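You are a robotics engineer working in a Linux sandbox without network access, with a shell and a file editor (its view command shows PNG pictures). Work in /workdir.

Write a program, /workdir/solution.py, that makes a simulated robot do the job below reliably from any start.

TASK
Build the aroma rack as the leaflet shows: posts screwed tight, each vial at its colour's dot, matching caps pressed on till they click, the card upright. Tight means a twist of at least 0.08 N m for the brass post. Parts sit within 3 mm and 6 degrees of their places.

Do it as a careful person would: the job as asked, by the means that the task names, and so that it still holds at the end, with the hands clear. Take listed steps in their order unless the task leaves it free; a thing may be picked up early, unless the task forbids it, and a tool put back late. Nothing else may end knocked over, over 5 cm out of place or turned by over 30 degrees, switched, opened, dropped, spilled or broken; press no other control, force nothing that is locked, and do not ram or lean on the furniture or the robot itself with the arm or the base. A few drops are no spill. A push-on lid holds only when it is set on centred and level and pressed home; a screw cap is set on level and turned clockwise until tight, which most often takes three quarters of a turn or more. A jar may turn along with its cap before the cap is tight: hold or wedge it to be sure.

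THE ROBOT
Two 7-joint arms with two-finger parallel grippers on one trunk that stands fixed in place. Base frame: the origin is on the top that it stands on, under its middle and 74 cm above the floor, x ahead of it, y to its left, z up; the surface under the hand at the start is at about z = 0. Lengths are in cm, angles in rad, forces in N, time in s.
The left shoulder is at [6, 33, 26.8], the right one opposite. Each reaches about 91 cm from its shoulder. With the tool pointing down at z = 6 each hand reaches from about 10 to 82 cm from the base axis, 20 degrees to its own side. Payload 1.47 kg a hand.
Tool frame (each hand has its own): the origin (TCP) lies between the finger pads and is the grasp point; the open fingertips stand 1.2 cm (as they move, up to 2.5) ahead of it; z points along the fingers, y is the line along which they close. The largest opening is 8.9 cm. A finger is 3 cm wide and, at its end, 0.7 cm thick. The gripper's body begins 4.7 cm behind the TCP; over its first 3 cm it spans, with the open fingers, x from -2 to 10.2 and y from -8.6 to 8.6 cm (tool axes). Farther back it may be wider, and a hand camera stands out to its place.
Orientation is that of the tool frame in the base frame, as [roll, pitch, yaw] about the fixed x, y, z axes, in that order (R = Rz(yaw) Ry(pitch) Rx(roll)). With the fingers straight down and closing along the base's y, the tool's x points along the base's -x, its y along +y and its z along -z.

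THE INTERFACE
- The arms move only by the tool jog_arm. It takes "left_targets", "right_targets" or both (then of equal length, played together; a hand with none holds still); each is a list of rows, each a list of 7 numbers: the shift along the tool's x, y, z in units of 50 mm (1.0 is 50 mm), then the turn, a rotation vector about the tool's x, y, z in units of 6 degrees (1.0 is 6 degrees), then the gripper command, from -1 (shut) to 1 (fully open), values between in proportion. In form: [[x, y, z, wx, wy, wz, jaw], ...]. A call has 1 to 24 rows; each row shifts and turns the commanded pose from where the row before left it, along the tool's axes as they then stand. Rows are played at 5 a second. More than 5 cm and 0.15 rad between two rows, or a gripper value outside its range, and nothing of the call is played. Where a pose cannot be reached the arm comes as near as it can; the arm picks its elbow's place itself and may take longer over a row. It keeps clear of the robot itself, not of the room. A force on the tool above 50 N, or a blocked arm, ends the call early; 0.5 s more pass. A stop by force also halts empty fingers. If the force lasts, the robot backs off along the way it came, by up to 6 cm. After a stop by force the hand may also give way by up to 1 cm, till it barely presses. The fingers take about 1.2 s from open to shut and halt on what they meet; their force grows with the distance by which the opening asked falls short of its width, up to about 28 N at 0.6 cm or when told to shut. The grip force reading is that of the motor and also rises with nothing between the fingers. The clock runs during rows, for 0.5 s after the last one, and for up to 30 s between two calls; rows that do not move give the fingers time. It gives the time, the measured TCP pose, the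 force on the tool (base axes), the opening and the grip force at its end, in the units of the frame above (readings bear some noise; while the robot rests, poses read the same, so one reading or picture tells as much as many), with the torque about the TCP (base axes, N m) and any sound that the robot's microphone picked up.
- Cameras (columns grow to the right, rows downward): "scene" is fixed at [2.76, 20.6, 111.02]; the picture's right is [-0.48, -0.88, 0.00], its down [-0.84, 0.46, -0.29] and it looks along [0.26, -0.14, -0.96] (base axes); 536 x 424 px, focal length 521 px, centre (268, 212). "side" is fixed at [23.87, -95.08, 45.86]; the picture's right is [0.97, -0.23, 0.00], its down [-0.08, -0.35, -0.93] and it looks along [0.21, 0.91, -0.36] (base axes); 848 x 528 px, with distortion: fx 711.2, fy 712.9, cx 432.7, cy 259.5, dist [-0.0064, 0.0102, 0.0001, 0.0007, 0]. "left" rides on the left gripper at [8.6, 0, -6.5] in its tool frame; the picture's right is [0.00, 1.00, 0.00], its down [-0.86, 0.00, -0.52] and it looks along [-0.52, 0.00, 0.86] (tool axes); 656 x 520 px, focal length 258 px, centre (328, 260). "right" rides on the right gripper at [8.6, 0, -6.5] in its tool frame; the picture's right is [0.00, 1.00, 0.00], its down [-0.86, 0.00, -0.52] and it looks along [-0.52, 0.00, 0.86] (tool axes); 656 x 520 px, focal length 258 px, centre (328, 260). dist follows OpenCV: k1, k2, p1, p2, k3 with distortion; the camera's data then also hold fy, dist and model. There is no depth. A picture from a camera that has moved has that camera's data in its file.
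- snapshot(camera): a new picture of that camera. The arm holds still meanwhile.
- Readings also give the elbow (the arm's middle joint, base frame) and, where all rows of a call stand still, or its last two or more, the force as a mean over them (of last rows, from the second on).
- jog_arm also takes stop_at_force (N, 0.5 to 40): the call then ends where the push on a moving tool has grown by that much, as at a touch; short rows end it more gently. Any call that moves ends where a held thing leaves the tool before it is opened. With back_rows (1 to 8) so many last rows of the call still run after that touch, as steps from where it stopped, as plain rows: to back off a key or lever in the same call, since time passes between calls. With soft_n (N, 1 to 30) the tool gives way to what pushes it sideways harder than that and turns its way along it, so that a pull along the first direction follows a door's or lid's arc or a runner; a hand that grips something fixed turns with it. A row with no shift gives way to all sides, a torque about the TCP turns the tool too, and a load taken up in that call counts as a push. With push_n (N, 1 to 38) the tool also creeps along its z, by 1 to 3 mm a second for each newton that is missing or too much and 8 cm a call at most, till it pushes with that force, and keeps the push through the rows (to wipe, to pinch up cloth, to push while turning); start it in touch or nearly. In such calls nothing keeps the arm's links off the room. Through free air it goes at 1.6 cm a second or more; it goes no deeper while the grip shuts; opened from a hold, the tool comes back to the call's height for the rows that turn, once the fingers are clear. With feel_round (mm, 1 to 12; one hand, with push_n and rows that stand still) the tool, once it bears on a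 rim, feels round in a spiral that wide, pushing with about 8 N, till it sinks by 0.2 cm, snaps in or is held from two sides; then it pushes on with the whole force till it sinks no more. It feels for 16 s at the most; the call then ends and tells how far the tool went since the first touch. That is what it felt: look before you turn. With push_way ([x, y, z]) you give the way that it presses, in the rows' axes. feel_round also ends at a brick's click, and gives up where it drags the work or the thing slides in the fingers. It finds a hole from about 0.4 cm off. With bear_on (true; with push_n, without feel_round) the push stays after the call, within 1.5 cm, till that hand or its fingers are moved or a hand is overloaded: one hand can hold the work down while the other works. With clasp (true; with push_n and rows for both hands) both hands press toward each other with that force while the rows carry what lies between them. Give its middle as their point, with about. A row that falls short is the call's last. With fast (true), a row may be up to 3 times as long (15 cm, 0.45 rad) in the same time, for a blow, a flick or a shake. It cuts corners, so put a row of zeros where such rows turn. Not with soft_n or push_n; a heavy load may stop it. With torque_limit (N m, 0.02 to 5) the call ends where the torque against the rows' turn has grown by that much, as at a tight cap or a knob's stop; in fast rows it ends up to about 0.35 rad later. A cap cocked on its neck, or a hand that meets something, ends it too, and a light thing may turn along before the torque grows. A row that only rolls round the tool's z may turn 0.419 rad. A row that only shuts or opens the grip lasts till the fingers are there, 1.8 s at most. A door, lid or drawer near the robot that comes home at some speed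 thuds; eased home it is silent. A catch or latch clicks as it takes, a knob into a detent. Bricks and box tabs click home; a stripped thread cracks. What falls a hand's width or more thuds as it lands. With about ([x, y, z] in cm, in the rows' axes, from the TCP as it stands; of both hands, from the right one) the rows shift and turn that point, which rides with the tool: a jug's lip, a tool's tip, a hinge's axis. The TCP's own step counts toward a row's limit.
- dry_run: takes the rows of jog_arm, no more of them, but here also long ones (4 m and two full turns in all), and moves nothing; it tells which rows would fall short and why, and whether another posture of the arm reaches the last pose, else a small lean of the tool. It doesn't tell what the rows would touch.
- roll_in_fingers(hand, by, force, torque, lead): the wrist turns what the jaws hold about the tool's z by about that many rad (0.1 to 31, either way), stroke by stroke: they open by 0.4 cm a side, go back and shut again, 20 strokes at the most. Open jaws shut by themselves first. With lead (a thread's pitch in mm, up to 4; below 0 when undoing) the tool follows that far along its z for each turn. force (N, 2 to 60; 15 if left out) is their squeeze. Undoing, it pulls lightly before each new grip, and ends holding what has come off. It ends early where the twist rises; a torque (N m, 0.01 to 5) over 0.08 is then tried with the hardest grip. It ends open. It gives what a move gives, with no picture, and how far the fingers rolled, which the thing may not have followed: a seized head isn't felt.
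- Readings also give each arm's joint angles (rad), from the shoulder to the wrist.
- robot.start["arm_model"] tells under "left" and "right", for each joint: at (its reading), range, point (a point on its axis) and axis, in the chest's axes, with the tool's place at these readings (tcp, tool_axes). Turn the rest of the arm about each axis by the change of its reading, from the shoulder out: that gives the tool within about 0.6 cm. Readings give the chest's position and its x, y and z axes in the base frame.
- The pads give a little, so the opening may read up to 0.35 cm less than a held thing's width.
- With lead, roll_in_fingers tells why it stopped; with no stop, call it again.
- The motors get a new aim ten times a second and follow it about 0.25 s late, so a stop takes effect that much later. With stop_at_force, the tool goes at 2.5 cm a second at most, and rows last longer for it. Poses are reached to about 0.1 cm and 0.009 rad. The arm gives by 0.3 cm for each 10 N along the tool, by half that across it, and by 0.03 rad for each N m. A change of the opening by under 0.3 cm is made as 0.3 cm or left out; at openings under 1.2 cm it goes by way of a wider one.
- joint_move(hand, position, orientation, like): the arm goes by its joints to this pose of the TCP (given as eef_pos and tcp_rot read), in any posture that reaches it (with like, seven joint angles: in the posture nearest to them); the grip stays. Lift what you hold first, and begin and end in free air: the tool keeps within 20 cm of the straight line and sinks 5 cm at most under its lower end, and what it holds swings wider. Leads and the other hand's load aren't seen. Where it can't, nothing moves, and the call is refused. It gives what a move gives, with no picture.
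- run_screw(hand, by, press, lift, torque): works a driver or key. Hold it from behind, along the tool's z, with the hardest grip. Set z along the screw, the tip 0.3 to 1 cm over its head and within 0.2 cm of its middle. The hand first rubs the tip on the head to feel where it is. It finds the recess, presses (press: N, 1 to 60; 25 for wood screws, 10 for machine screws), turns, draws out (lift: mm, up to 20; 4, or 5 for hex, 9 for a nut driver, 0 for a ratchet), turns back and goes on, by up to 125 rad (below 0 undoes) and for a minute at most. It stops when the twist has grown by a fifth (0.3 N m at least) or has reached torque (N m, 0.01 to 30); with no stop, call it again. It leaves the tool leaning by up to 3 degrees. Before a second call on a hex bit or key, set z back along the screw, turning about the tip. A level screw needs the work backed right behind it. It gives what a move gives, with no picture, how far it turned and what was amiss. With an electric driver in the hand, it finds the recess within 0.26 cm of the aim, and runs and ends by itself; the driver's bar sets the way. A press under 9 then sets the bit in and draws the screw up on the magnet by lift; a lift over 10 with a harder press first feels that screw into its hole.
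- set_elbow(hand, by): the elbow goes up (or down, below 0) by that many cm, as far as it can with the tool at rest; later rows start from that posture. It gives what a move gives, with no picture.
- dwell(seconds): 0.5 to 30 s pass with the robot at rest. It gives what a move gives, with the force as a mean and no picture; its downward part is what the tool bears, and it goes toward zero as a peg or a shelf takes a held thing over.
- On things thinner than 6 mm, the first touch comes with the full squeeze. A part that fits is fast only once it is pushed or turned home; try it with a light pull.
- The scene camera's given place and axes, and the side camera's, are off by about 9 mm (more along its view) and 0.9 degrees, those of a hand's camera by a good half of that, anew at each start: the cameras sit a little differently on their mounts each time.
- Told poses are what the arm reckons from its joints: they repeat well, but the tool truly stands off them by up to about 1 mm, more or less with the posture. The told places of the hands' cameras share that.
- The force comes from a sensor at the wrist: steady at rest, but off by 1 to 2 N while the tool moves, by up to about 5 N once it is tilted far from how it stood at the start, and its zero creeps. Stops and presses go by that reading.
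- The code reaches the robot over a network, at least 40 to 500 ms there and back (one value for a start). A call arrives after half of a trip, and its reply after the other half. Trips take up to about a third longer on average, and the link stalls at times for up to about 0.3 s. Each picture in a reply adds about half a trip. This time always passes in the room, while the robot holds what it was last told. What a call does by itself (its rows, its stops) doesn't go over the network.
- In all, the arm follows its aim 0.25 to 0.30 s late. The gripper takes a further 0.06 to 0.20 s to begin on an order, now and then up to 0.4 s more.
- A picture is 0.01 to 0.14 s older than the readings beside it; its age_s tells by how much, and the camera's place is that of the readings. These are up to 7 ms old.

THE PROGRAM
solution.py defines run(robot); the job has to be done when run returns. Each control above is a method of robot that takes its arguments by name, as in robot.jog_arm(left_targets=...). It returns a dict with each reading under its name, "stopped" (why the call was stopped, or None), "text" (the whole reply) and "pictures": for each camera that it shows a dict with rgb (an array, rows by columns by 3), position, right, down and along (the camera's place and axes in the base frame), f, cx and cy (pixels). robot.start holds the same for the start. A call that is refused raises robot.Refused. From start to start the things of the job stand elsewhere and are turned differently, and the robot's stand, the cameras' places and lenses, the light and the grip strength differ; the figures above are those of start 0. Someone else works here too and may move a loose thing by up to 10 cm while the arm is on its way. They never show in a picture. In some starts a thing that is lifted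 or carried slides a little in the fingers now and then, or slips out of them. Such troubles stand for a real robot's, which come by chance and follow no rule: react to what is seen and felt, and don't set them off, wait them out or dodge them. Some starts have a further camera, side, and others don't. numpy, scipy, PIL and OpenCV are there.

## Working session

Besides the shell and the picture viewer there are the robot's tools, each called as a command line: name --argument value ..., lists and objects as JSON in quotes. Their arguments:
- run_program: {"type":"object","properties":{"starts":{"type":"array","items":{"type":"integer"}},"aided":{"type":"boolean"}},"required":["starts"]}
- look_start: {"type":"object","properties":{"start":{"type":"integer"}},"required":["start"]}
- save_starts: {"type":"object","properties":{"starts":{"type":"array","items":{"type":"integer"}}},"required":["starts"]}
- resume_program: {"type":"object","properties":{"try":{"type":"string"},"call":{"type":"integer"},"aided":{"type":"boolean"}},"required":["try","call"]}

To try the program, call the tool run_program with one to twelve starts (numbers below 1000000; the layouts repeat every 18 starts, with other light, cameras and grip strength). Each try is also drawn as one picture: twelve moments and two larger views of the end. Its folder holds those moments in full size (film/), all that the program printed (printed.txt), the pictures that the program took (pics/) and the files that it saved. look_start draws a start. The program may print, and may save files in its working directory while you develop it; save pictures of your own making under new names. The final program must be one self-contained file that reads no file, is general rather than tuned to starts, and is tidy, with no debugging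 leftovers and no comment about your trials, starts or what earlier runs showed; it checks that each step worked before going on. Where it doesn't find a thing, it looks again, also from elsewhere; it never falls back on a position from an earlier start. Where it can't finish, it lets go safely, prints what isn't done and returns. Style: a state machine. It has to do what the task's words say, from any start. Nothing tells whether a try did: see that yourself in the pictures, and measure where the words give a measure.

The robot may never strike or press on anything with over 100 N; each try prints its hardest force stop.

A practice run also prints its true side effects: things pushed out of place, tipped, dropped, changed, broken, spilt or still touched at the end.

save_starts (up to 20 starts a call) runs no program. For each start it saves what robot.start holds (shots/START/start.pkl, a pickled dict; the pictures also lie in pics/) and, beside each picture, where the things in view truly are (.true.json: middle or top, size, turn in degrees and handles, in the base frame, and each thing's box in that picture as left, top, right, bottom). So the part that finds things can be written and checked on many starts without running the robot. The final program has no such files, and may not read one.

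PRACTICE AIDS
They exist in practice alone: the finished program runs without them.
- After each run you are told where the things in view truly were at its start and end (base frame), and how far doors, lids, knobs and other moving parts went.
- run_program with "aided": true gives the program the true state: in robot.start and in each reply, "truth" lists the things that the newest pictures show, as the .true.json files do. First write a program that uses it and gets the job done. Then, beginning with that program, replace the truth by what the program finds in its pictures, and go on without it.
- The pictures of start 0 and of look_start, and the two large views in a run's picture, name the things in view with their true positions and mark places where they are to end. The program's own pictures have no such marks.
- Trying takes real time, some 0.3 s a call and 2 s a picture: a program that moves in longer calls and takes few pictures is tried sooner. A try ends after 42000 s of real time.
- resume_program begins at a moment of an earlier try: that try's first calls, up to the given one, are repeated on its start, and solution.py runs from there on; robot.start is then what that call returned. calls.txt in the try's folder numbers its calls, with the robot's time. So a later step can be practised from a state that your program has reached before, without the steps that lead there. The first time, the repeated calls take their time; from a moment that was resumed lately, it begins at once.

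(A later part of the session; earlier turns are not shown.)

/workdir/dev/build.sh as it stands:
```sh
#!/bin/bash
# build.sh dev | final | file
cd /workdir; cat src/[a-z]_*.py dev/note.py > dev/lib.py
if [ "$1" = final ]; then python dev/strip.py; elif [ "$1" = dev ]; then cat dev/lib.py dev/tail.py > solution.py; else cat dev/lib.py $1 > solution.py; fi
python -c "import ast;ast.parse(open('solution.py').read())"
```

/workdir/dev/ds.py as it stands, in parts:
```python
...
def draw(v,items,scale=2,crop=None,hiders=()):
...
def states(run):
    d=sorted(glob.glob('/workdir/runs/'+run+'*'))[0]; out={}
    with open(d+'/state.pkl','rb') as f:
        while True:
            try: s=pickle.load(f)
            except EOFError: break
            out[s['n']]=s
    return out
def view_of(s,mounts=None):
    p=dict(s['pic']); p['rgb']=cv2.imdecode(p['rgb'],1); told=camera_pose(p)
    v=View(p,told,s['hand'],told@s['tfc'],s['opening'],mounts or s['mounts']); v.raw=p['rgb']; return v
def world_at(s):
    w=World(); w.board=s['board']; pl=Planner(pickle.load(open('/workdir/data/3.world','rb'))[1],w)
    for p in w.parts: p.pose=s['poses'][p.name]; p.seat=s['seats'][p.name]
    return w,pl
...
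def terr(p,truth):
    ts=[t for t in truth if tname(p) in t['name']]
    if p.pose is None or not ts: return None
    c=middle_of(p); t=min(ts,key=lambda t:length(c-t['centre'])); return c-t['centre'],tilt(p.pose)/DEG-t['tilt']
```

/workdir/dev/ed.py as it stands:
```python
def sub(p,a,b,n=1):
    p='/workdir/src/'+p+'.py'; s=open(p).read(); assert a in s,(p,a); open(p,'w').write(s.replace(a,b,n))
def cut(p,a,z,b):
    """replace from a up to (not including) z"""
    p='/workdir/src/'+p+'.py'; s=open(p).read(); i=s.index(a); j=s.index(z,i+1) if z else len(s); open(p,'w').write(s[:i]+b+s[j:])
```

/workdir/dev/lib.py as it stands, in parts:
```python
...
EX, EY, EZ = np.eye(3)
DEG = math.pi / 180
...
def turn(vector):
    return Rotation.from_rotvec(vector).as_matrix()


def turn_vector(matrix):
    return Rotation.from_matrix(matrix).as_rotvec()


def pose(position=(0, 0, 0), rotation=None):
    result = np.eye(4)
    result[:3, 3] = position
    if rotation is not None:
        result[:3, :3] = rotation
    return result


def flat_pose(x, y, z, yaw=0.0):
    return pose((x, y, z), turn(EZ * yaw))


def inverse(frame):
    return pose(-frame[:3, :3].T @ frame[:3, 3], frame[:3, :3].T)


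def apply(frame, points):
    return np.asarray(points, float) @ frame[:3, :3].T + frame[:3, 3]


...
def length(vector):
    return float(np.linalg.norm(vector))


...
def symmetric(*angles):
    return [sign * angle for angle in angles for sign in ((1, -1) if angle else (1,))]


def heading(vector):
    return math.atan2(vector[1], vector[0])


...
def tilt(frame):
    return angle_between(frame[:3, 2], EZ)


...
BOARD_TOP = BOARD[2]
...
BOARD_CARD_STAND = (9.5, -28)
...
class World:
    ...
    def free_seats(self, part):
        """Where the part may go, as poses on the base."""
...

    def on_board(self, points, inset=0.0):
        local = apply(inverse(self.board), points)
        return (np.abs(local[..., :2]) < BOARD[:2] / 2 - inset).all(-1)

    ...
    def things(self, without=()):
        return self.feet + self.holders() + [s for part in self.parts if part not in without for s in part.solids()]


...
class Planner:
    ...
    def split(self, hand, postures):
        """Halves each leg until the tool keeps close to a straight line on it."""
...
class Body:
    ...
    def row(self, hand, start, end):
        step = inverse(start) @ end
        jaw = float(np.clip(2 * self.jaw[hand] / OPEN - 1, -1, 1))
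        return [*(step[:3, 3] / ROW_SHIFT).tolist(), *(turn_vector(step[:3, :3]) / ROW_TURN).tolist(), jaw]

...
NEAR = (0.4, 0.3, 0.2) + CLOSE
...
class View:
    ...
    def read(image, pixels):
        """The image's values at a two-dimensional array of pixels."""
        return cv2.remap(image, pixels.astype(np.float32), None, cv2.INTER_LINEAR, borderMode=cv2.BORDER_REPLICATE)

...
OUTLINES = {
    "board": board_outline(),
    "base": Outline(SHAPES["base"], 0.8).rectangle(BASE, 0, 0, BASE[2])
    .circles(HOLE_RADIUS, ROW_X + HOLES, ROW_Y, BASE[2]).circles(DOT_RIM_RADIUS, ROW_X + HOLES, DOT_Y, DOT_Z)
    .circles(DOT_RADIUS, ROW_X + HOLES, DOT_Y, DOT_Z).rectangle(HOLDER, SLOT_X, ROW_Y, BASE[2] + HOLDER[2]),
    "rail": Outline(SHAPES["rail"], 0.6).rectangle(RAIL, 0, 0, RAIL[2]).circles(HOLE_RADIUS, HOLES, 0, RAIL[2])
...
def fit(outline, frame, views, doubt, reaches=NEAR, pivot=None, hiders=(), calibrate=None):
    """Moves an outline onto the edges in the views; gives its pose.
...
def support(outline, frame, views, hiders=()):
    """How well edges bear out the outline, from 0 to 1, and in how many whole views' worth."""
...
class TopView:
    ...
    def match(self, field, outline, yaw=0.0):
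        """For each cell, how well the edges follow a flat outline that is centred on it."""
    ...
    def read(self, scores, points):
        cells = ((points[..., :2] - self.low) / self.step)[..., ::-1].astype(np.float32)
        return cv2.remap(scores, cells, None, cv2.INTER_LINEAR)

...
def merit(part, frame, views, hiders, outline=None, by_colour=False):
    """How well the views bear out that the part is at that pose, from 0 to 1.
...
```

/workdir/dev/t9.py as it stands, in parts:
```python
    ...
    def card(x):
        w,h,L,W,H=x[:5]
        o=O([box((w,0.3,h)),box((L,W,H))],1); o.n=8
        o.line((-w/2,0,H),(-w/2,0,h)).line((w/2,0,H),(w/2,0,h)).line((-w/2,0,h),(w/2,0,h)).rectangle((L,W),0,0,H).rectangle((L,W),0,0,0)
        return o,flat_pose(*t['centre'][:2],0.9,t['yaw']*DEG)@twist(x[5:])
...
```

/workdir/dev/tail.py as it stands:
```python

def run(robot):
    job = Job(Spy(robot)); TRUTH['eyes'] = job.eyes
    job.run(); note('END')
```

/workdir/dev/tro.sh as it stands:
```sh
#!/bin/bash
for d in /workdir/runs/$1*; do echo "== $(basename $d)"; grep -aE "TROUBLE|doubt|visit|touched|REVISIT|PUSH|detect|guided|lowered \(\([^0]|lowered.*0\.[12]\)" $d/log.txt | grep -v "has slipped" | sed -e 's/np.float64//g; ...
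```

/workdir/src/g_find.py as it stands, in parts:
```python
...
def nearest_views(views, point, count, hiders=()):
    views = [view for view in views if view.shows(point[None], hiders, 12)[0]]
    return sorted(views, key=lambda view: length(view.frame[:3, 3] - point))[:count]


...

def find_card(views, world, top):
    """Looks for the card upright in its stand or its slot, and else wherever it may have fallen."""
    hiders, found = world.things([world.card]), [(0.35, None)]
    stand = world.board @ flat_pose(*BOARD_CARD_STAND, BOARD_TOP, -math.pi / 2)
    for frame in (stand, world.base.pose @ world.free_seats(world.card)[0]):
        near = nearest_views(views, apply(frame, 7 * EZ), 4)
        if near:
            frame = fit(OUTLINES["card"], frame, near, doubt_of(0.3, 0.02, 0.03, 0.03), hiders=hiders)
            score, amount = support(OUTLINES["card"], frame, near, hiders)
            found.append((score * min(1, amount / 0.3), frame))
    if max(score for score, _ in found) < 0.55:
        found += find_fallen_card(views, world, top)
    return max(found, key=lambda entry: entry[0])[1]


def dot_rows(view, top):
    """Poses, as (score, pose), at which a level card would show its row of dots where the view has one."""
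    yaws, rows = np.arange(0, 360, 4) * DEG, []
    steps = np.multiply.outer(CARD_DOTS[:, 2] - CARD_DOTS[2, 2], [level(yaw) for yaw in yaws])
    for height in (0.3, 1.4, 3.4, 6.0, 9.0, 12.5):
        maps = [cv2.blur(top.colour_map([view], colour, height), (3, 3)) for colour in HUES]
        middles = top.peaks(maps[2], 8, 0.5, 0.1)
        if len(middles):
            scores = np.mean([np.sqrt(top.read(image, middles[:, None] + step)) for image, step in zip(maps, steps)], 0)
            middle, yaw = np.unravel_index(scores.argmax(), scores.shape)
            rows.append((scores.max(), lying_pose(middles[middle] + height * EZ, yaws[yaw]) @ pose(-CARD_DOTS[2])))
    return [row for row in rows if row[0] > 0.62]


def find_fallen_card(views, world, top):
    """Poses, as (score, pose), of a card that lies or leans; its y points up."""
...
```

```bash
cd /workdir; f(){ sed -e 's/np.float64//g; s/; the commanded.*//; s/\(left\|right\) joints allow.*\]//; s/  */ /g' | cut -c1-170; }; grep -an "card" runs/042_start420/log.txt | f | head -40; grep -a -A8 "PLAN card" runs/042_start420/log.txt | f; awk '$1>="[552" && $1<="[590" && length($1)==4' runs/042_start420/log.txt | f
```

```text
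233:[498 1131s p138] PLAN card seat right 1.07 0.00 0.28 6.00 
234:[501 1138s p139] confirm card 0.57 [-0.09 0.08 0. ] | err [-0.3 -0.56 0.02] tilt 0 est 0.1
235:[504 1144s p140] confirm card 0.50 [-0.01 -0.01 -0. ] | err [-0.31 -0.58 0.02] tilt 0 est 0.1
262:[553 1209s p153] TROUBLE insert the card does not go down to its place 
282:[593 1261s p163] TROUBLE put_back the card does not go down to its place 
284:[609 1287s p167] confirm card 0.18 [ 0.05 0. -0. ] | err [-4.35 -0.55 4.78] tilt 102 est 0.1
285:[609 1287s p167] PLAN card [[ -0.71 -0.71 0. ] [ 37.03 -17.57 1.06]] right 2.03 0.00 1.26 6.00 
286:[612 1298s p168] confirm card 0.82 [ 0.07 0.04 -0. ] | err [-0.01 -0.02 -0.05] tilt 102 est 102.0
287:[615 1304s p169] confirm card 0.81 [ 0.02 -0.01 0.01] | err [ 0.01 -0.02 -0.04] tilt 102 est 102.0
293:[629 1326s p173] confirm card 0.84 [-0.05 0.01 -0.01] | err [-0.08 -0.07 0.05] tilt 90 est 90.0
294:[629 1326s p173] PLAN card seat left 1.86 0.00 0.34 6.00 
295:[634 1338s p174] confirm card 0.83 [0.12 0.13 0. ] | err [0.04 0.06 0.05] tilt 90 est 90.0
296:[637 1344s p175] confirm card 0.75 [-0.01 -0.02 0. ] | err [0.03 0.05 0.05] tilt 90 est 90.0
312:[663 1389s p180] TROUBLE verify the card leans in its slot 
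313:[672 1407s p182] confirm card 0.28 [ 0.04 -0.03 0. ] | err [-0.22 0.11 0.06] tilt 5 est 0.2
314:[672 1407s p182] PLAN card seat left 1.57 0.75 0.50 12.10 
315:[675 1414s p183] confirm card 0.57 [0.33 0.19 0. ] | err [0.21 0.29 0.07] tilt 5 est 2.6
316:[678 1422s p184] confirm card 0.47 [ 0.06 0.21 -0. ] | err [0.27 0.49 0.07] tilt 5 est 2.6
342:[727 1488s p197] TROUBLE put_back the card does not go down to its place 
343:[739 1506s p199] doubt card 0.18 | err [ 6.65 -1.34 6.75] tilt 114 est 2.6
345:[745 1515s p201] confirm card 0.30 [-0.09 -0.12 -0.03] | err [ 6.62 -1.42 6.72] tilt 114 est 2.1
346:[745 1515s p201] PLAN card [[ 0.71 0.71 0. ] [ 32.75 -21.93 1.06]] left 1.58 0.00 0.81 9.50 
347:[749 1532s p202] confirm card 0.93 [0.03 0.06 0.05] | err [ 0.07 -0.01 0.02] tilt 114 est 113.6
348:[752 1539s p203] confirm card 0.86 [0.01 0.02 0.01] | err [ 0.09 -0. 0.02] tilt 114 est 113.8
354:[768 1565s p207] confirm card 0.85 [-0.11 -0.14 -0.01] | err [0.02 0.01 0.05] tilt 90 est 90.0
355:[768 1565s p207] PLAN card seat left 2.38 0.80 0.41 6.00 
356:[771 1574s p208] confirm card 0.89 [-0.02 -0. 0. ] | err [-0.01 0.01 0.05] tilt 90 est 90.0
357:[774 1580s p209] confirm card 0.83 [0.01 0.01 0. ] | err [0. 0.02 0.05] tilt 90 est 90.0
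385:[814 1641s p220] inspect card 0.29 0.68 [ 0.01 0.01 -0.03] | err [-0.05 -0.07 0.07] tilt 0 est 0.3
[498 1131s p138] PLAN card seat right 1.07 0.00 0.28 6.00 
[501 1138s p139] confirm card 0.57 [-0.09 0.08 0. ] | err [-0.3 -0.56 0.02] tilt 0 est 0.1
[504 1144s p140] confirm card 0.50 [-0.01 -0.01 -0. ] | err [-0.31 -0.58 0.02] tilt 0 est 0.1
[506 1147s p140] grip 0.24 24.80 [ 1.14 0.31 -0.38] 
[507 1147s p141] in hand 0.86 [-0. 0.21 0. ] [-0.51 -0.02 0.34] 0.24 | err [-0.11 -0.63 0.05] tilt 1 est 0.4 true in hand [0.65 0.02 3.47]
[510 1151s p142] in hand 0.73 [-0. 0.01 0.01] [-0.08 -0.01 0.01] 0.24 | err [-0.01 -0.63 -0.03] tilt 0 est 0.1 true in hand [ 0.62 -0.03 3.43]
[513 1155s p143] in hand 0.81 [0. 0.01 0.01] [-0.05 0.01 0.03] 0.24 | err [-0.24 -0.61 -0.06] tilt 0 est 0.3 true in hand [ 0.67 -0.01 3.39]
[513 1155s p143] confirm base 0.78 [-0.02 -0.01 0. ] | err [-0.06 -0.04 -0.56] tilt 0 est 0.2
[514 1162s p143] gauged -0.09 
--
[609 1287s p167] PLAN card [[ -0.71 -0.71 0. ] [ 37.03 -17.57 1.06]] right 2.03 0.00 1.26 6.00 
[612 1298s p168] confirm card 0.82 [ 0.07 0.04 -0. ] | err [-0.01 -0.02 -0.05] tilt 102 est 102.0
[615 1304s p169] confirm card 0.81 [ 0.02 -0.01 0.01] | err [ 0.01 -0.02 -0.04] tilt 102 est 102.0
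[617 1307s p169] grip 7.01 26.90 [-0.05 1.09 0.12] 
[618 1307s p170] in hand 0.79 [-0.03 0.04 -0.01] [-0.2 0.04 0.21] 7.01 | err [ 0.04 0. -0.05] tilt 102 est 102.0 true in hand [0.05 0.03 1.63]
[621 1311s p171] in hand 0.79 [ 0. 0. -0.01] [-0.02 -0.07 0.02] 7.01 | err [-0.03 0.06 -0.04] tilt 102 est 102.0 true in hand [-0.02 -0.06 1.6 ]
[624 1317s p172] in hand 0.66 [0. 0. 0.02] [-0.01 0. 0.01] 7.01 | err [-0.11 -0.09 -0. ] tilt 90 est 89.6 true in hand [0.06 0. 1.65]
[626 1322s p172] lowered ((0.0), (0.0)) [0.05 0.01 0.1 ] [0.4 0.6 0. ] 
[629 1326s p173] confirm card 0.84 [-0.05 0.01 -0.01] | err [-0.08 -0.07 0.05] tilt 90 est 90.0
[629 1326s p173] PLAN card seat left 1.86 0.00 0.34 6.00 
[634 1338s p174] confirm card 0.83 [0.12 0.13 0. ] | err [0.04 0.06 0.05] tilt 90 est 90.0
[637 1344s p175] confirm card 0.75 [-0.01 -0.02 0. ] | err [0.03 0.05 0.05] tilt 90 est 90.0
[639 1349s p175] grip 7.01 26.90 [-1.16 -1.52 3.01] 
[640 1349s p176] in hand 0.76 [ 0. -0.04 0.01] [0.16 0.08 0.04] 7.01 | err [0.04 0.09 0.09] tilt 90 est 89.9 true in hand [-1.39 -0.01 3.45]
[643 1353s p177] in hand 0.83 [-0. -0. -0.] [ 0.01 -0.01 0.01] 7.01 | err [0.09 0.05 0.04] tilt 90 est 90.1 true in hand [-1.42 0.01 3.45]
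[644 1353s p177] REFUSED left from [ 1.29 0.85 0.02 1.2 -0.47 1.4 -0.89] like [ 1.61 0.19 -1.67 0.7 -0.03 1.7 0.01] at [49.15 27.73 74.34] other [ 1.63 0.18 -1.68 0.71 -0
[646 1356s p177] REFUSED left from [ 1.42 0.52 -0.78 0.94 -0.28 1.55 -0.42] like [ 1.61 0.19 -1.67 0.7 -0.03 1.7 0.01] at [49.15 27.73 74.34] other [ 1.63 0.18 -1.68 0.71
[649 1360s p177] REFUSED left from [ 1.59 0.18 -1.63 0.69 -0.05 1.71 0.02] like [ 1.63 0.15 -0.97 1.32 -0.56 1.43 0.9 ] at [54.6 7.2 52.22] other [ 1.63 0.18 -1.68 0.71 -
--
[672 1407s p182] PLAN card seat left 1.57 0.75 0.50 12.10 
[675 1414s p183] confirm card 0.57 [0.33 0.19 0. ] | err [0.21 0.29 0.07] tilt 5 est 2.6
[678 1422s p184] confirm card 0.47 [ 0.06 0.21 -0. ] | err [0.27 0.49 0.07] tilt 5 est 2.6
[680 1426s p184] grip 0.31 25.00 [-0.07 -0.86 0.65] 
[681 1426s p185] in hand 0.24 [ 0. 0.07 -0. ] [-0.06 -0.01 0.06] 0.31 | err [0.2 0.43 0.11] tilt 3 est 2.7 true in hand [-0.08 -0.07 3.92]
[684 1432s p186] in hand 0.43 [0. 0.01 0.02] [-0.03 -0.03 0.08] 0.24 | err [0.14 0.37 0.06] tilt 3 est 2.6 true in hand [-0.04 -0.01 3.84]
[687 1435s p187] in hand 0.49 [0. 0.01 0.02] [-0.01 -0.03 0.11] 0.24 | err [0.24 0.37 0.01] tilt 0 est 0.1 true in hand [-0.02 -0.1 3.87]
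[687 1435s p187] confirm base 0.16 [ 0.19 -0.17 0. ] | err [ 0.33 0.45 -0.56] tilt 0 est 0.3
[687 1435s p187] TROUBLE insert the base is not at its place 
--
[745 1515s p201] PLAN card [[ 0.71 0.71 0. ] [ 32.75 -21.93 1.06]] left 1.58 0.00 0.81 9.50 
[749 1532s p202] confirm card 0.93 [0.03 0.06 0.05] | err [ 0.07 -0.01 0.02] tilt 114 est 113.6
[752 1539s p203] confirm card 0.86 [0.01 0.02 0.01] | err [ 0.09 -0. 0.02] tilt 114 est 113.8
[755 1544s p203] grip 7.01 27.30 [ 0.64 -0.69 2.72] 
[756 1544s p204] in hand 0.76 [ 0.04 -0.03 -0.01] [-0.07 0.08 0.09] 7.01 | err [0.06 0.07 0.14] tilt 114 est 113.7 true in hand [-0.07 -0.07 1.73]
[759 1548s p205] in hand 0.88 [ 0. -0. 0.03] [-0. 0.24 0.02] 7.01 | err [0.03 0. 0.04] tilt 114 est 113.5 true in hand [-0.12 0.01 1.67]
[763 1556s p206] in hand 0.65 [-0. -0. 0.02] [ 0.02 -0.15 0. ] 7.01 | err [0.02 0.05 0.06] tilt 90 est 90.0 true in hand [-0.23 0.04 1.69]
[765 1562s p206] lowered ((0.0), (0.0)) [ 0.01 -0.08 0.11] [0. 0.1 0.7] 
[768 1565s p207] confirm card 0.85 [-0.11 -0.14 -0.01] | err [0.02 0.01 0.05] tilt 90 est 90.0
[768 1565s p207] PLAN card seat left 2.38 0.80 0.41 6.00 
[771 1574s p208] confirm card 0.89 [-0.02 -0. 0. ] | err [-0.01 0.01 0.05] tilt 90 est 90.0
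[774 1580s p209] confirm card 0.83 [0.01 0.01 0. ] | err [0. 0.02 0.05] tilt 90 est 90.0
[776 1584s p209] grip 7.01 27.10 [-0.1 -0.37 0.72] 
[777 1584s p210] in hand 0.85 [-0.07 0.02 -0.05] [-0.07 -0.15 0.15] 7.01 | err [-0.03 -0.06 0.07] tilt 90 est 89.9 true in hand [0.67 0.06 3.93]
[780 1587s p211] in hand 0.82 [-0.01 0.01 0.01] [-0.03 0.01 0.01] 7.01 | err [0.02 0.04 0.07] tilt 90 est 89.9 true in hand [0.74 0.04 4.01]
[783 1594s p212] in hand 0.90 [-0. 0. -0.01] [-0.01 0.04 0.01] 7.01 | err [ 0.01 -0.03 0.13] tilt 1 est 0.6 true in hand [0.63 0.01 3.99]
[783 1594s p212] confirm base 0.60 [ 0.05 -0.04 -0. ] | err [-0. -0.05 -0.53] tilt 0 est 0.1
[784 1602s p212] gauged -0.11 
[552 1207s p153] in hand 0.87 [-0. 0. 0.01] [ 0. -0. 0.] 0.24 | err [-0.23 -0.57 -0.06] tilt 0 est 0.4 true in hand [0.62 0.01 3.42]
[553 1209s p153] TROUBLE insert the card does not go down to its place 
[557 1215s p154] in hand 0.77 [-0. 0. 0.01] [-0.01 -0. -0.02] 0.24 | err [-0.04 -0.63 -0.09] tilt 0 est 0.0 true in hand [ 0.63 -0.01 3.44]
[559 1220s p154] lowered ((0.0), (0.0)) [0.03 0.02 1.1 ] [0.1 0.6 0. ] 
[560 1220s p155] in hand 0.89 [0. 0. 0.01] [-0. 0.01 0.01] 0.24 | err [-0.02 -0.65 -0.11] tilt 0 est 0.0 true in hand [ 0.62 -0.03 3.45]
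[563 1225s p155] lowered ((0.1), (0.0)) [ 0.03 -0.05 1.07] [0.1 0.7 0.1] 
[564 1225s p156] in hand 0.88 [0. 0. 0.01] [-0. 0.01 0.01] 0.24 | err [-0.04 -0.58 -0.09] tilt 0 est 0.0 true in hand [ 0.59 -0.03 3.43]
[567 1230s p156] lowered ((-0.1), (0.0)) [-0.04 0.05 1.05] [-0.2 0.4 0.4] 
[568 1230s p157] in hand 0.86 [0. 0. 0.01] [-0.02 0. 0.03] 0.24 | err [-0.03 -0.6 -0.13] tilt 0 est 0.5 true in hand [ 0.61 -0.04 3.42]
[571 1235s p157] lowered ((0.0), (0.1)) [ 0.01 -0.04 1.06] [-0.1 0.6 0.2] 
[572 1235s p158] in hand 0.89 [ 0. -0. 0.01] [ 0.01 0.02 -0. ] 0.24 | err [-0.06 -0.56 -0.12] tilt 1 est 0.5 true in hand [0.56 0.02 3.44]
[575 1239s p158] lowered ((0.0), (-0.1)) [0. 0. 1.05] [-0.3 0.4 0.1] 
[576 1239s p159] in hand 0.69 [0. 0. 0.01] [0. 0.01 0.01] 0.24 | err [-0.05 -0.56 -0.16] tilt 0 est 0.5 true in hand [0.56 0.02 3.44]
[579 1244s p159] lowered ((0.2), (0.0)) [-0.01 0.02 1.02] [-0.2 0.5 0.2] 
[580 1244s p160] in hand 0.90 [ 0. -0. 0.01] [ 0.01 0.01 -0.01] 0.24 | err [-0.05 -0.61 -0.18] tilt 0 est 0.2 true in hand [0.63 0.02 3.43]
[583 1249s p160] lowered ((-0.2), (0.0)) [0.09 0. 1.03] [ 0.2 0.6 -0.3] 
[584 1249s p161] in hand 0.89 [0. 0. 0.01] [-0. 0.01 -0.01] 0.24 | err [-0.01 -0.62 -0.15] tilt 0 est 0.3 true in hand [ 0.63 -0.07 3.44]
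[587 1254s p161] lowered ((0.0), (0.2)) [-0.07 -0.01 1. ] [-0.3 0.5 0.3] 
[588 1254s p162] in hand 0.90 [ 0. -0. 0.01] [ 0. 0.01 -0. ] 0.24 | err [-0.03 -0.59 -0.15] tilt 0 est 0.5 true in hand [ 0.57 -0.01 3.42]
```

```bash
cd /workdir; python - <<'E'
import glob,re,collections
import numpy as np
for d in sorted(glob.glob('runs/0[234]*_start*')):
    if not re.match(r'runs/(026|028|029|030|042)_',d): continue
    try: L=open(d+'/log.txt').read().splitlines()
    except: continue
    i=[k for k,l in enumerate(L) if 'PLAN card' in l]
    if not i: continue
    seg=L[i[0]:(i[1] if len(i)>1 else None)]
    low=[l for l in seg if ' lowered ' in l]
    errs=[re.search(r'err \[([^\]]*)\]',l).group(1).split() for l in seg if 'confirm card' in l and 'err' in l][:2]
    okay=[re.findall(r'\(([-\d.]+)\)',l) for l in low][-1:] 
    print(d[5:],len(i),'feelers',len(low),okay,errs)
E
```

```text
028_start381 1 feelers 2 [['0.1', '0.0']] [['0.06', '-0.02', '0.07'], ['0.04', '-0.04', '0.07']]
028_start382 1 feelers 2 [['0.1', '0.0']] [['-0.05', '-0.02', '-0.03'], ['-0.06', '-0.05', '-0.03']]
028_start385 1 feelers 9 [['0.0', '-0.2']] [['-0.06', '-0.07', '0.06'], ['-0.05', '-0.08', '0.06']]
028_start392 1 feelers 2 [['0.1', '0.0']] [['0.05', '0.08', '0.07'], ['0.04', '0.08', '0.07']]
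028_start393 1 feelers 2 [['0.1', '0.0']] [['0.01', '0.02', '-0.01'], ['0.01', '0.', '-0.01']]
028_start394 1 feelers 1 [['0.0', '0.0']] [['-0.01', '-0.02', '0.'], ['-0.03', '-0.02', '0.']]
029_start378 1 feelers 1 [['0.0', '0.0']] [['0.02', '-0.09', '0.06'], ['0.', '-0.09', '0.07']]
029_start379 1 feelers 1 [['0.0', '0.0']] [['0.01', '-0.03', '0.01'], ['0.02', '-0.04', '0.01']]
029_start380 1 feelers 1 [['0.0', '0.0']] [['-0.07', '-0.09', '0.06'], ['-0.08', '-0.09', '0.06']]
029_start383 1 feelers 4 [['0.0', '0.1']] [['0.02', '-0.07', '0.04'], ['0.01', '-0.09', '0.04']]
029_start384 1 feelers 1 [['0.0', '0.0']] [['-0.04', '0.04', '0.02'], ['-0.06', '0.04', '0.02']]
029_start386 1 feelers 1 [['0.0', '0.0']] [['0.', '-0.', '0.05'], ['-0.', '-0.02', '0.05']]
029_start388 1 feelers 1 [['0.0', '0.0']] [['0.', '0.01', '0.02'], ['0.', '-0.01', '0.02']]
029_start390 1 feelers 1 [['0.0', '0.0']] [['0.12', '-0.06', '0.01'], ['0.11', '-0.08', '0.01']]
029_start391 1 feelers 1 [['0.0', '0.0']] [['0.08', '-0.08', '0.04'], ['0.07', '-0.09', '0.04']]
029_start392 1 feelers 5 [['0.0', '-0.1']] [['0.01', '0.05', '0.08'], ['0.', '0.06', '0.08']]
030_start396 1 feelers 1 [['0.0', '0.0']] [['0.04', '0.01', '0.01'], ['0.03', '0.03', '0.01']]
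030_start397 1 feelers 6 [['0.2', '0.0']] [['0.02', '0.', '0.01'], ['0.01', '0.01', '0.01']]
030_start399 1 feelers 1 [['0.0', '0.0']] [['-0.03', '-0.01', '0.'], ['-0.02', '-0.', '0.']]
030_start400 1 feelers 2 [['0.1', '0.0']] [['0.02', '-0.1', '-0.'], ['0.04', '-0.07', '-0.']]
030_start403 1 feelers 1 [['0.0', '0.0']] [['-0.03', '-0.06', '-0.'], ['-0.07', '-0.06', '-0.']]
030_start405 1 feelers 1 [['0.0', '0.0']] [['-0.04', '-0.1', '-0.01'], ['-0.11', '-0.13', '-0.01']]
030_start407 1 feelers 4 [['0.0', '0.1']] [['0.24', '0.11', '0.03'], ['0.21', '-0.05', '0.03']]
030_start409 1 feelers 1 [['0.0', '0.0']] [['0.02', '-0.11', '0.03'], ['0.', '-0.13', '0.03']]
030_start411 1 feelers 2 [['0.1', '0.0']] [['0.04', '-0.', '0.03'], ['0.01', '-0.02', '0.03']]
030_start413 1 feelers 1 [['0.0', '0.0']] [['0.07', '0.05', '0.05'], ['0.07', '0.06', '0.05']]
042_start416 1 feelers 1 [['0.0', '0.0']] [['-0.05', '-0.06', '0.05'], ['-0.04', '-0.11', '0.05']]
042_start418 1 feelers 9 [['0.0', '-0.2']] [['0.09', '-0.08', '0.03'], ['0.08', '-0.08', '0.03']]
042_start420 6 feelers 18 [['0.0', '-0.2']] [['-0.3', '-0.56', '0.02'], ['-0.31', '-0.58', '0.02']]
042_start422 3 feelers 0 [] [['-0.09', '-0.07', '0.03'], ['-0.1', '-0.07', '0.03']]
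042_start424 1 feelers 1 [['0.0', '0.0']] [['-0.', '-0.07', '0.04'], ['-0.03', '-0.08', '0.04']]
042_start426 1 feelers 1 [['0.0', '0.0']] [['-0.05', '-0.06', '0.'], ['-0.04', '-0.07', '0.']]
042_start428 1 feelers 2 [['0.1', '0.0']] [['0.03', '0.03', '0.01'], ['0.', '0.02', '0.01']]
042_start430 1 feelers 1 [['0.0', '0.0']] [['0.07', '0.1', '0.02'], ['0.07', '0.08', '0.02']]
```

```bash
cd /workdir/dev; ./build.sh dev; cat > t55.py <<'E'
from ds import *
S=states('042_start420'); prev=None
for k in sorted(S):
    p=S[k]['poses']['card']
    if p is not None and (prev is None or length(p[:3,3]-prev[:3,3])>0.03):
        print(k,p[:3,3],round(heading(p[:3,0])/DEG,1), 'stand', apply(S[k]['board'],(*BOARD_CARD_STAND,BOARD_TOP)))
    prev=p
    if k>141: break
print([t for t in S[139]['truth'] if 'card' in t['name']])
ims=[]
for k in (139,140):
    v=view_of(S[k]); f=S[141]['poses']['card']
    ims.append(draw(v,[(OUTLINES['card'],f)],3,(apply(f,(0,0,5)),640,640)))
cv2.imwrite('/workdir/v/a.png',np.hstack(ims))
E
python t55.py
```

```text
23 [ 39.63 -34.65   0.92] -89.1 stand [ 39.6  -34.68   0.9 ]
113 [ 39.63 -34.58   0.92] -89.5 stand [ 39.6  -34.63   0.9 ]
120 [ 39.72 -34.64   0.92] -89.2 stand [ 39.68 -34.66   0.91]
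131 [ 39.48 -35.24   0.92] -88.8 stand [ 39.61 -34.68   0.91]
140 [ 39.39 -35.16   0.92] -88.8 stand [ 39.63 -34.7    0.91]
142 [ 39.51 -35.24   0.95] -89.4 stand [ 39.63 -34.7    0.91]
[{'name': 'key card', 'centre': [39.7, -34.6, 5.4], 'size': [7.0, 0.3, 9.0], 'yaw': -89.0, 'tilt': 0, 'foot_top_z': [0.9, 9.9]}]
```

View /workdir/v/a.png

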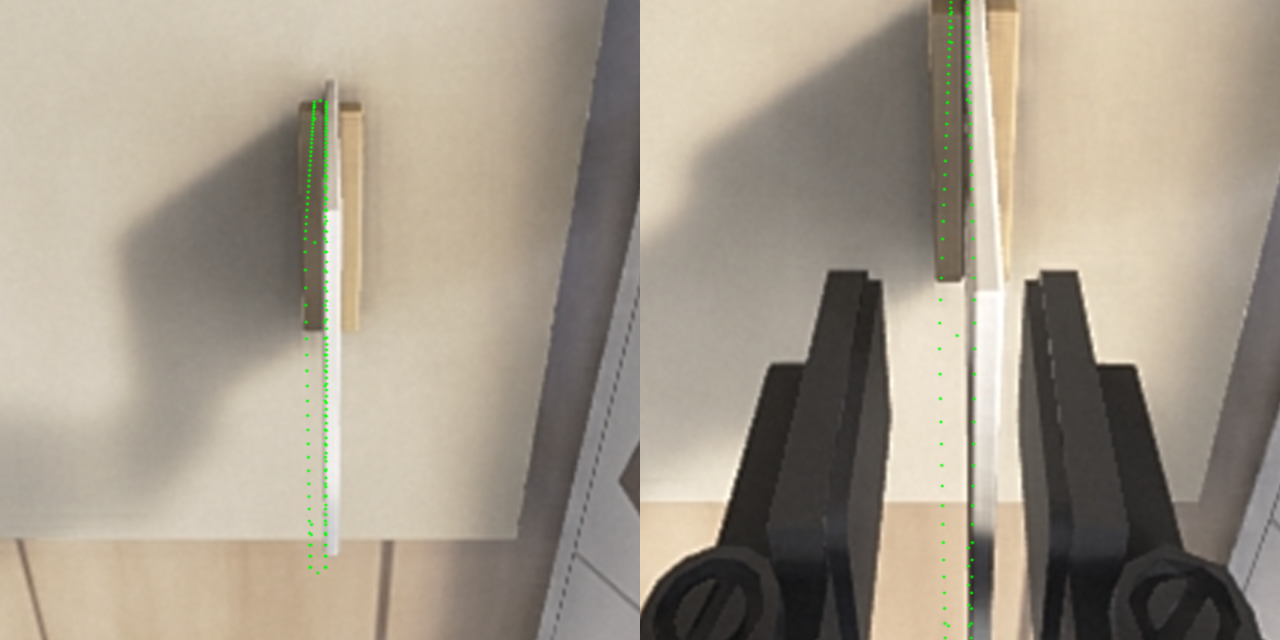

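```bash
cd /workdir/dev; PYTHONPATH=. python - <<'E'
from ed import *
sub('c_world','''    def on_board(self, points, inset=0.0):''','''    def card_slots(self):
        """The card's poses in its stand on the board and in its slot on the base."""
        stand = self.board @ flat_pose(*BOARD_CARD_STAND, BOARD_TOP, -math.pi / 2)
        return [stand] + ([] if self.base.pose is None else [self.base.pose @ self.free_seats(self.card)[0]])

    def on_board(self, points, inset=0.0):''')
cut('g_find','def find_card(','def dot_rows','''def fit_card_in_slot(slot, views, hiders):
    """Fits the card in a slot, in which it has play to lean: how well that holds, and its pose."""
    doubt, found = np.array([0.15, 0.06, 0.02, 0.05, 0.003, 0.015]), []
    for angle in symmetric(0, 2.5, 5):
        frame = fit(OUTLINES["card"], slot @ pose(rotation=turn(EX * angle * DEG)), views, doubt, NEAR, slot, hiders)
        score, amount = support(OUTLINES["card"], frame, views, hiders)
        found.append((score * min(1, amount / 0.3), frame))
    return max(found, key=lambda entry: entry[0])


def find_card(views, world, top):
    """Looks for the card upright in its stand or its slot, and else wherever it may have fallen."""
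    hiders, found = world.things([world.card]), [(0.35, None)]
    for slot in world.card_slots():
        near = nearest_views(views, apply(slot, 7 * EZ), 4)
        found += [fit_card_in_slot(slot, near, hiders)] if near else []
    if max(score for score, _ in found) < 0.55:
        found += find_fallen_card(views, world, top)
    return max(found, key=lambda entry: entry[0])[1]


''')
E
grep -n "def merit" -A22 ../src/g_find.py
./build.sh dev
cat > t56.py <<'E'
from ds import *
import re,glob
for d in sorted(glob.glob('/workdir/runs/042_*')+glob.glob('/workdir/runs/030_*')):
    run=d.split('/')[-1]; S=states(run); log=open(d+'/log.txt').read()
    p=int(re.search(r'p(\d+)\] PLAN card',log).group(1)); out=[]
    for ks in ([p+1],[p+1,p+2]):
        s=S[ks[-1]]; w,pl=world_at(s); V=[view_of(S[k]) for k in ks]; H=w.things([w.card]); slot=w.card_slots()[0]
        sc,f=fit_card_in_slot(slot,V,H); w.card.pose=f; e=terr(w.card,s['truth'])
        out.append(f"{sc:.2f} {e[0]} lean {tilt(f)/DEG:.1f} foot {(inverse(slot)@f)[:2,3]}")
    print(run,' | '.join(out),flush=True)
E
python t56.py
```

```text
330:def merit(part, frame, views, hiders, outline=None, by_colour=False):
331-    """How well the views bear out that the part is at that pose, from 0 to 1.
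332-
333-    Glare or shade may hide a colour, so clear edges count without it, unless parts are told apart by colour.
334-    """
335-    score, amount = support(outline or OUTLINES[part.kind], frame, views, hiders)
336-    if part.kind in PAINTED:
337-        share = colour_share(part, frame, views, hiders)
338-        score *= min(1, max(0.7 if share is None else share / 0.4, 0 if by_colour else (score - 0.4) / 0.25))
339-    if part.kind == "cap":
340-        score *= np.clip(0.9 + 0.1 * frame[2, 2] + 2 * hollow_evidence(frame, views, hiders), 0.1, 1)
341-    return score * min(1, amount / 0.3)
342-
343-
344-def colour_spots(part, views, world, top, heights):
345-    """The places, each at one of the heights over the floor, where the views agree best on the part's colour."""
346-    floor, layers = world.floor(top.points), []
347-    for height in heights:
348-        scores = top.colour_map(views, part.colour or "brass", floor + height)
349-        if part.colour == "black":
350-            scores = scores - cv2.GaussianBlur(scores, (0, 0), 2.5 / top.step)
351-        layers.append(cv2.GaussianBlur(scores, (0, 0), 0.7 / top.step) - 0.02 * (height - heights[0]))
352-    spots = top.peaks(np.max(layers, 0), 30, 1.0, 0.15)
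030_start396 0.70 [ 0.03  0.02 -0.  ] lean 0.5 foot [ 0.05 -0.07] | 0.65 [0.03 0.02 0.  ] lean 0.4 foot [ 0.01 -0.06]
030_start397 0.80 [ 0.04 -0.02 -0.01] lean 0.1 foot [ 0.16 -0.02] | 0.75 [ 0.04 -0.03 -0.01] lean 0.2 foot [0.13 0.01]
030_start399 0.68 [-0.02 -0.    0.  ] lean 0.1 foot [ 0.06 -0.14] | 0.69 [-0.02  0.    0.  ] lean 0.2 foot [ 0.02 -0.02]
030_start400 0.79 [ 0.01 -0.1   0.01] lean 0.5 foot [ 0.01 -0.05] | 0.76 [ 0.03 -0.08  0.01] lean 0.3 foot [-0.04 -0.05]
030_start403 0.72 [-0.02 -0.06 -0.  ] lean 0.3 foot [0.1  0.09] | 0.72 [-0.06 -0.07 -0.01] lean 0.2 foot [0.1  0.03]
030_start405 0.78 [-0.08 -0.19  0.  ] lean 0.1 foot [-0.06 -0.11] | 0.70 [-0.11 -0.17 -0.  ] lean 0.1 foot [-0.06 -0.1 ]
030_start407 0.62 [-0.   -0.03 -0.01] lean 0.1 foot [0.05 0.03] | 0.60 [-0.03 -0.04 -0.01] lean 0.1 foot [ 0.07 -0.  ]
030_start409 0.75 [ 0.03 -0.12  0.  ] lean 0.0 foot [0.03 0.04] | 0.71 [ 0.02 -0.15  0.  ] lean 0.2 foot [0.06 0.03]
030_start411 0.79 [ 0.01 -0.04  0.  ] lean 0.4 foot [-0.05  0.04] | 0.73 [ 0.   -0.05  0.01] lean 0.1 foot [ 0.01 -0.03]
030_start413 0.71 [0.07 0.01 0.01] lean 0.1 foot [-0.08  0.02] | 0.77 [0.09 0.01 0.01] lean 0.1 foot [-0.06  0.05]
042_start416 0.73 [-0.07 -0.07  0.01] lean 0.2 foot [ 0.04 -0.02] | 0.75 [-0.05 -0.13  0.01] lean 0.1 foot [ 0.08 -0.02]
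042_start418 0.62 [ 0.11 -0.08  0.01] lean 0.6 foot [0.03 0.14] | 0.53 [ 0.08 -0.09  0.01] lean 0.1 foot [0.02 0.  ]
042_start420 0.81 [-0.01 -0.1   0.01] lean 0.1 foot [-0.    0.07] | 0.78 [-0.03 -0.12 -0.  ] lean 0.1 foot [0.03 0.04]
042_start422 0.67 [-0.11 -0.07  0.01] lean 0.5 foot [ 0.06 -0.14] | 0.67 [-0.11 -0.09  0.01] lean 0.4 foot [ 0.04 -0.09]
042_start424 0.73 [ 0.03 -0.09  0.01] lean 0.6 foot [0.03 0.11] | 0.72 [-0.01 -0.11  0.02] lean 0.5 foot [0.05 0.05]
042_start426 0.83 [-0.06 -0.07 -0.  ] lean 0.0 foot [-0.02 -0.03] | 0.82 [-0.05 -0.07 -0.01] lean 0.0 foot [-0.01 -0.01]
042_start428 0.77 [0.02 0.02 0.  ] lean 0.2 foot [0.   0.09] | 0.75 [ 0.    0.01 -0.  ] lean 0.3 foot [0.02 0.06]
042_start430 0.65 [ 0.08  0.07 -0.  ] lean 0.5 foot [-0.    0.02] | 0.69 [ 0.06  0.06 -0.01] lean 0.1 foot [0.02 0.05]
```

```bash
cd /workdir/dev; cat > t57.py <<'E'
from ds import *
import re,glob
res={}
for d in sorted(glob.glob('/workdir/runs/042_*')+glob.glob('/workdir/runs/030_*')+glob.glob('/workdir/runs/029_*')):
    run=d.split('/')[-1]; S=states(run); log=open(d+'/log.txt').read()
    for m in re.finditer(r'p(\d+)\] lean (\S+) (\S+) .* tilt (\d+)',log):
        s=S[int(m.group(1))]; w,pl=world_at(s); V=[view_of(s)]; H=w.things([w.card]); slot=w.card_slots()[1]; row=[]
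        for across in (0.03,0.06,0.1):
            doubt=np.array([0.15, across, 0.02, 0.05, 0.003, 0.015]); found=[]
            for angle in symmetric(0,2.5,5):
                f=fit(OUTLINES["card"], slot @ pose(rotation=turn(EX * angle * DEG)), V, doubt, NEAR, slot, H)
                found.append((merit(w.card,f,V,H),f))
            sc,f=max(found,key=lambda e:e[0]); l=turn_vector(slot[:3,:3].T@f[:3,:3])[0]/DEG
            res.setdefault(across,[]).append(abs(l)-int(m.group(4))); row.append(round(l,1))
        if max(abs(abs(x)-int(m.group(4))) for x in row)>1.2: print(run,m.groups(),row)
for a,r in res.items(): print(a,len(r),np.sqrt(np.mean(np.square(r))),np.abs(r).max())
E
python t57.py
```

```text
029_start384 ('162', '0.83', '0.60', '1') [np.float64(2.4), np.float64(3.1), np.float64(3.4)]
029_start392 ('177', '4.97', '0.67', '5') [np.float64(3.7), np.float64(3.8), np.float64(3.9)]
029_start392 ('178', '1.94', '0.64', '0') [np.float64(1.9), np.float64(2.2), np.float64(2.3)]
029_start392 ('179', '1.94', '0.66', '0') [np.float64(1.9), np.float64(2.1), np.float64(2.2)]
030_start405 ('171', '1.16', '0.87', '0') [np.float64(1.2), np.float64(1.3), np.float64(1.3)]
042_start418 ('163', '2.45', '0.56', '0') [np.float64(2.4), np.float64(2.6), np.float64(2.6)]
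042_start418 ('164', '2.45', '0.57', '0') [np.float64(2.5), np.float64(2.5), np.float64(2.6)]
042_start418 ('165', '2.46', '0.57', '0') [np.float64(2.5), np.float64(2.6), np.float64(2.7)]
042_start418 ('166', '0.95', '0.52', '0') [np.float64(1.0), np.float64(1.1), np.float64(2.6)]
042_start422 ('243', '-0.80', '0.43', '2') [np.float64(-0.6), np.float64(3.7), np.float64(3.8)]
0.03 98 0.6731159614128664 2.4621776853965627
0.06 98 0.7377907728842716 2.584749185986241
0.1 98 0.8264875092552232 2.675759357242295
```

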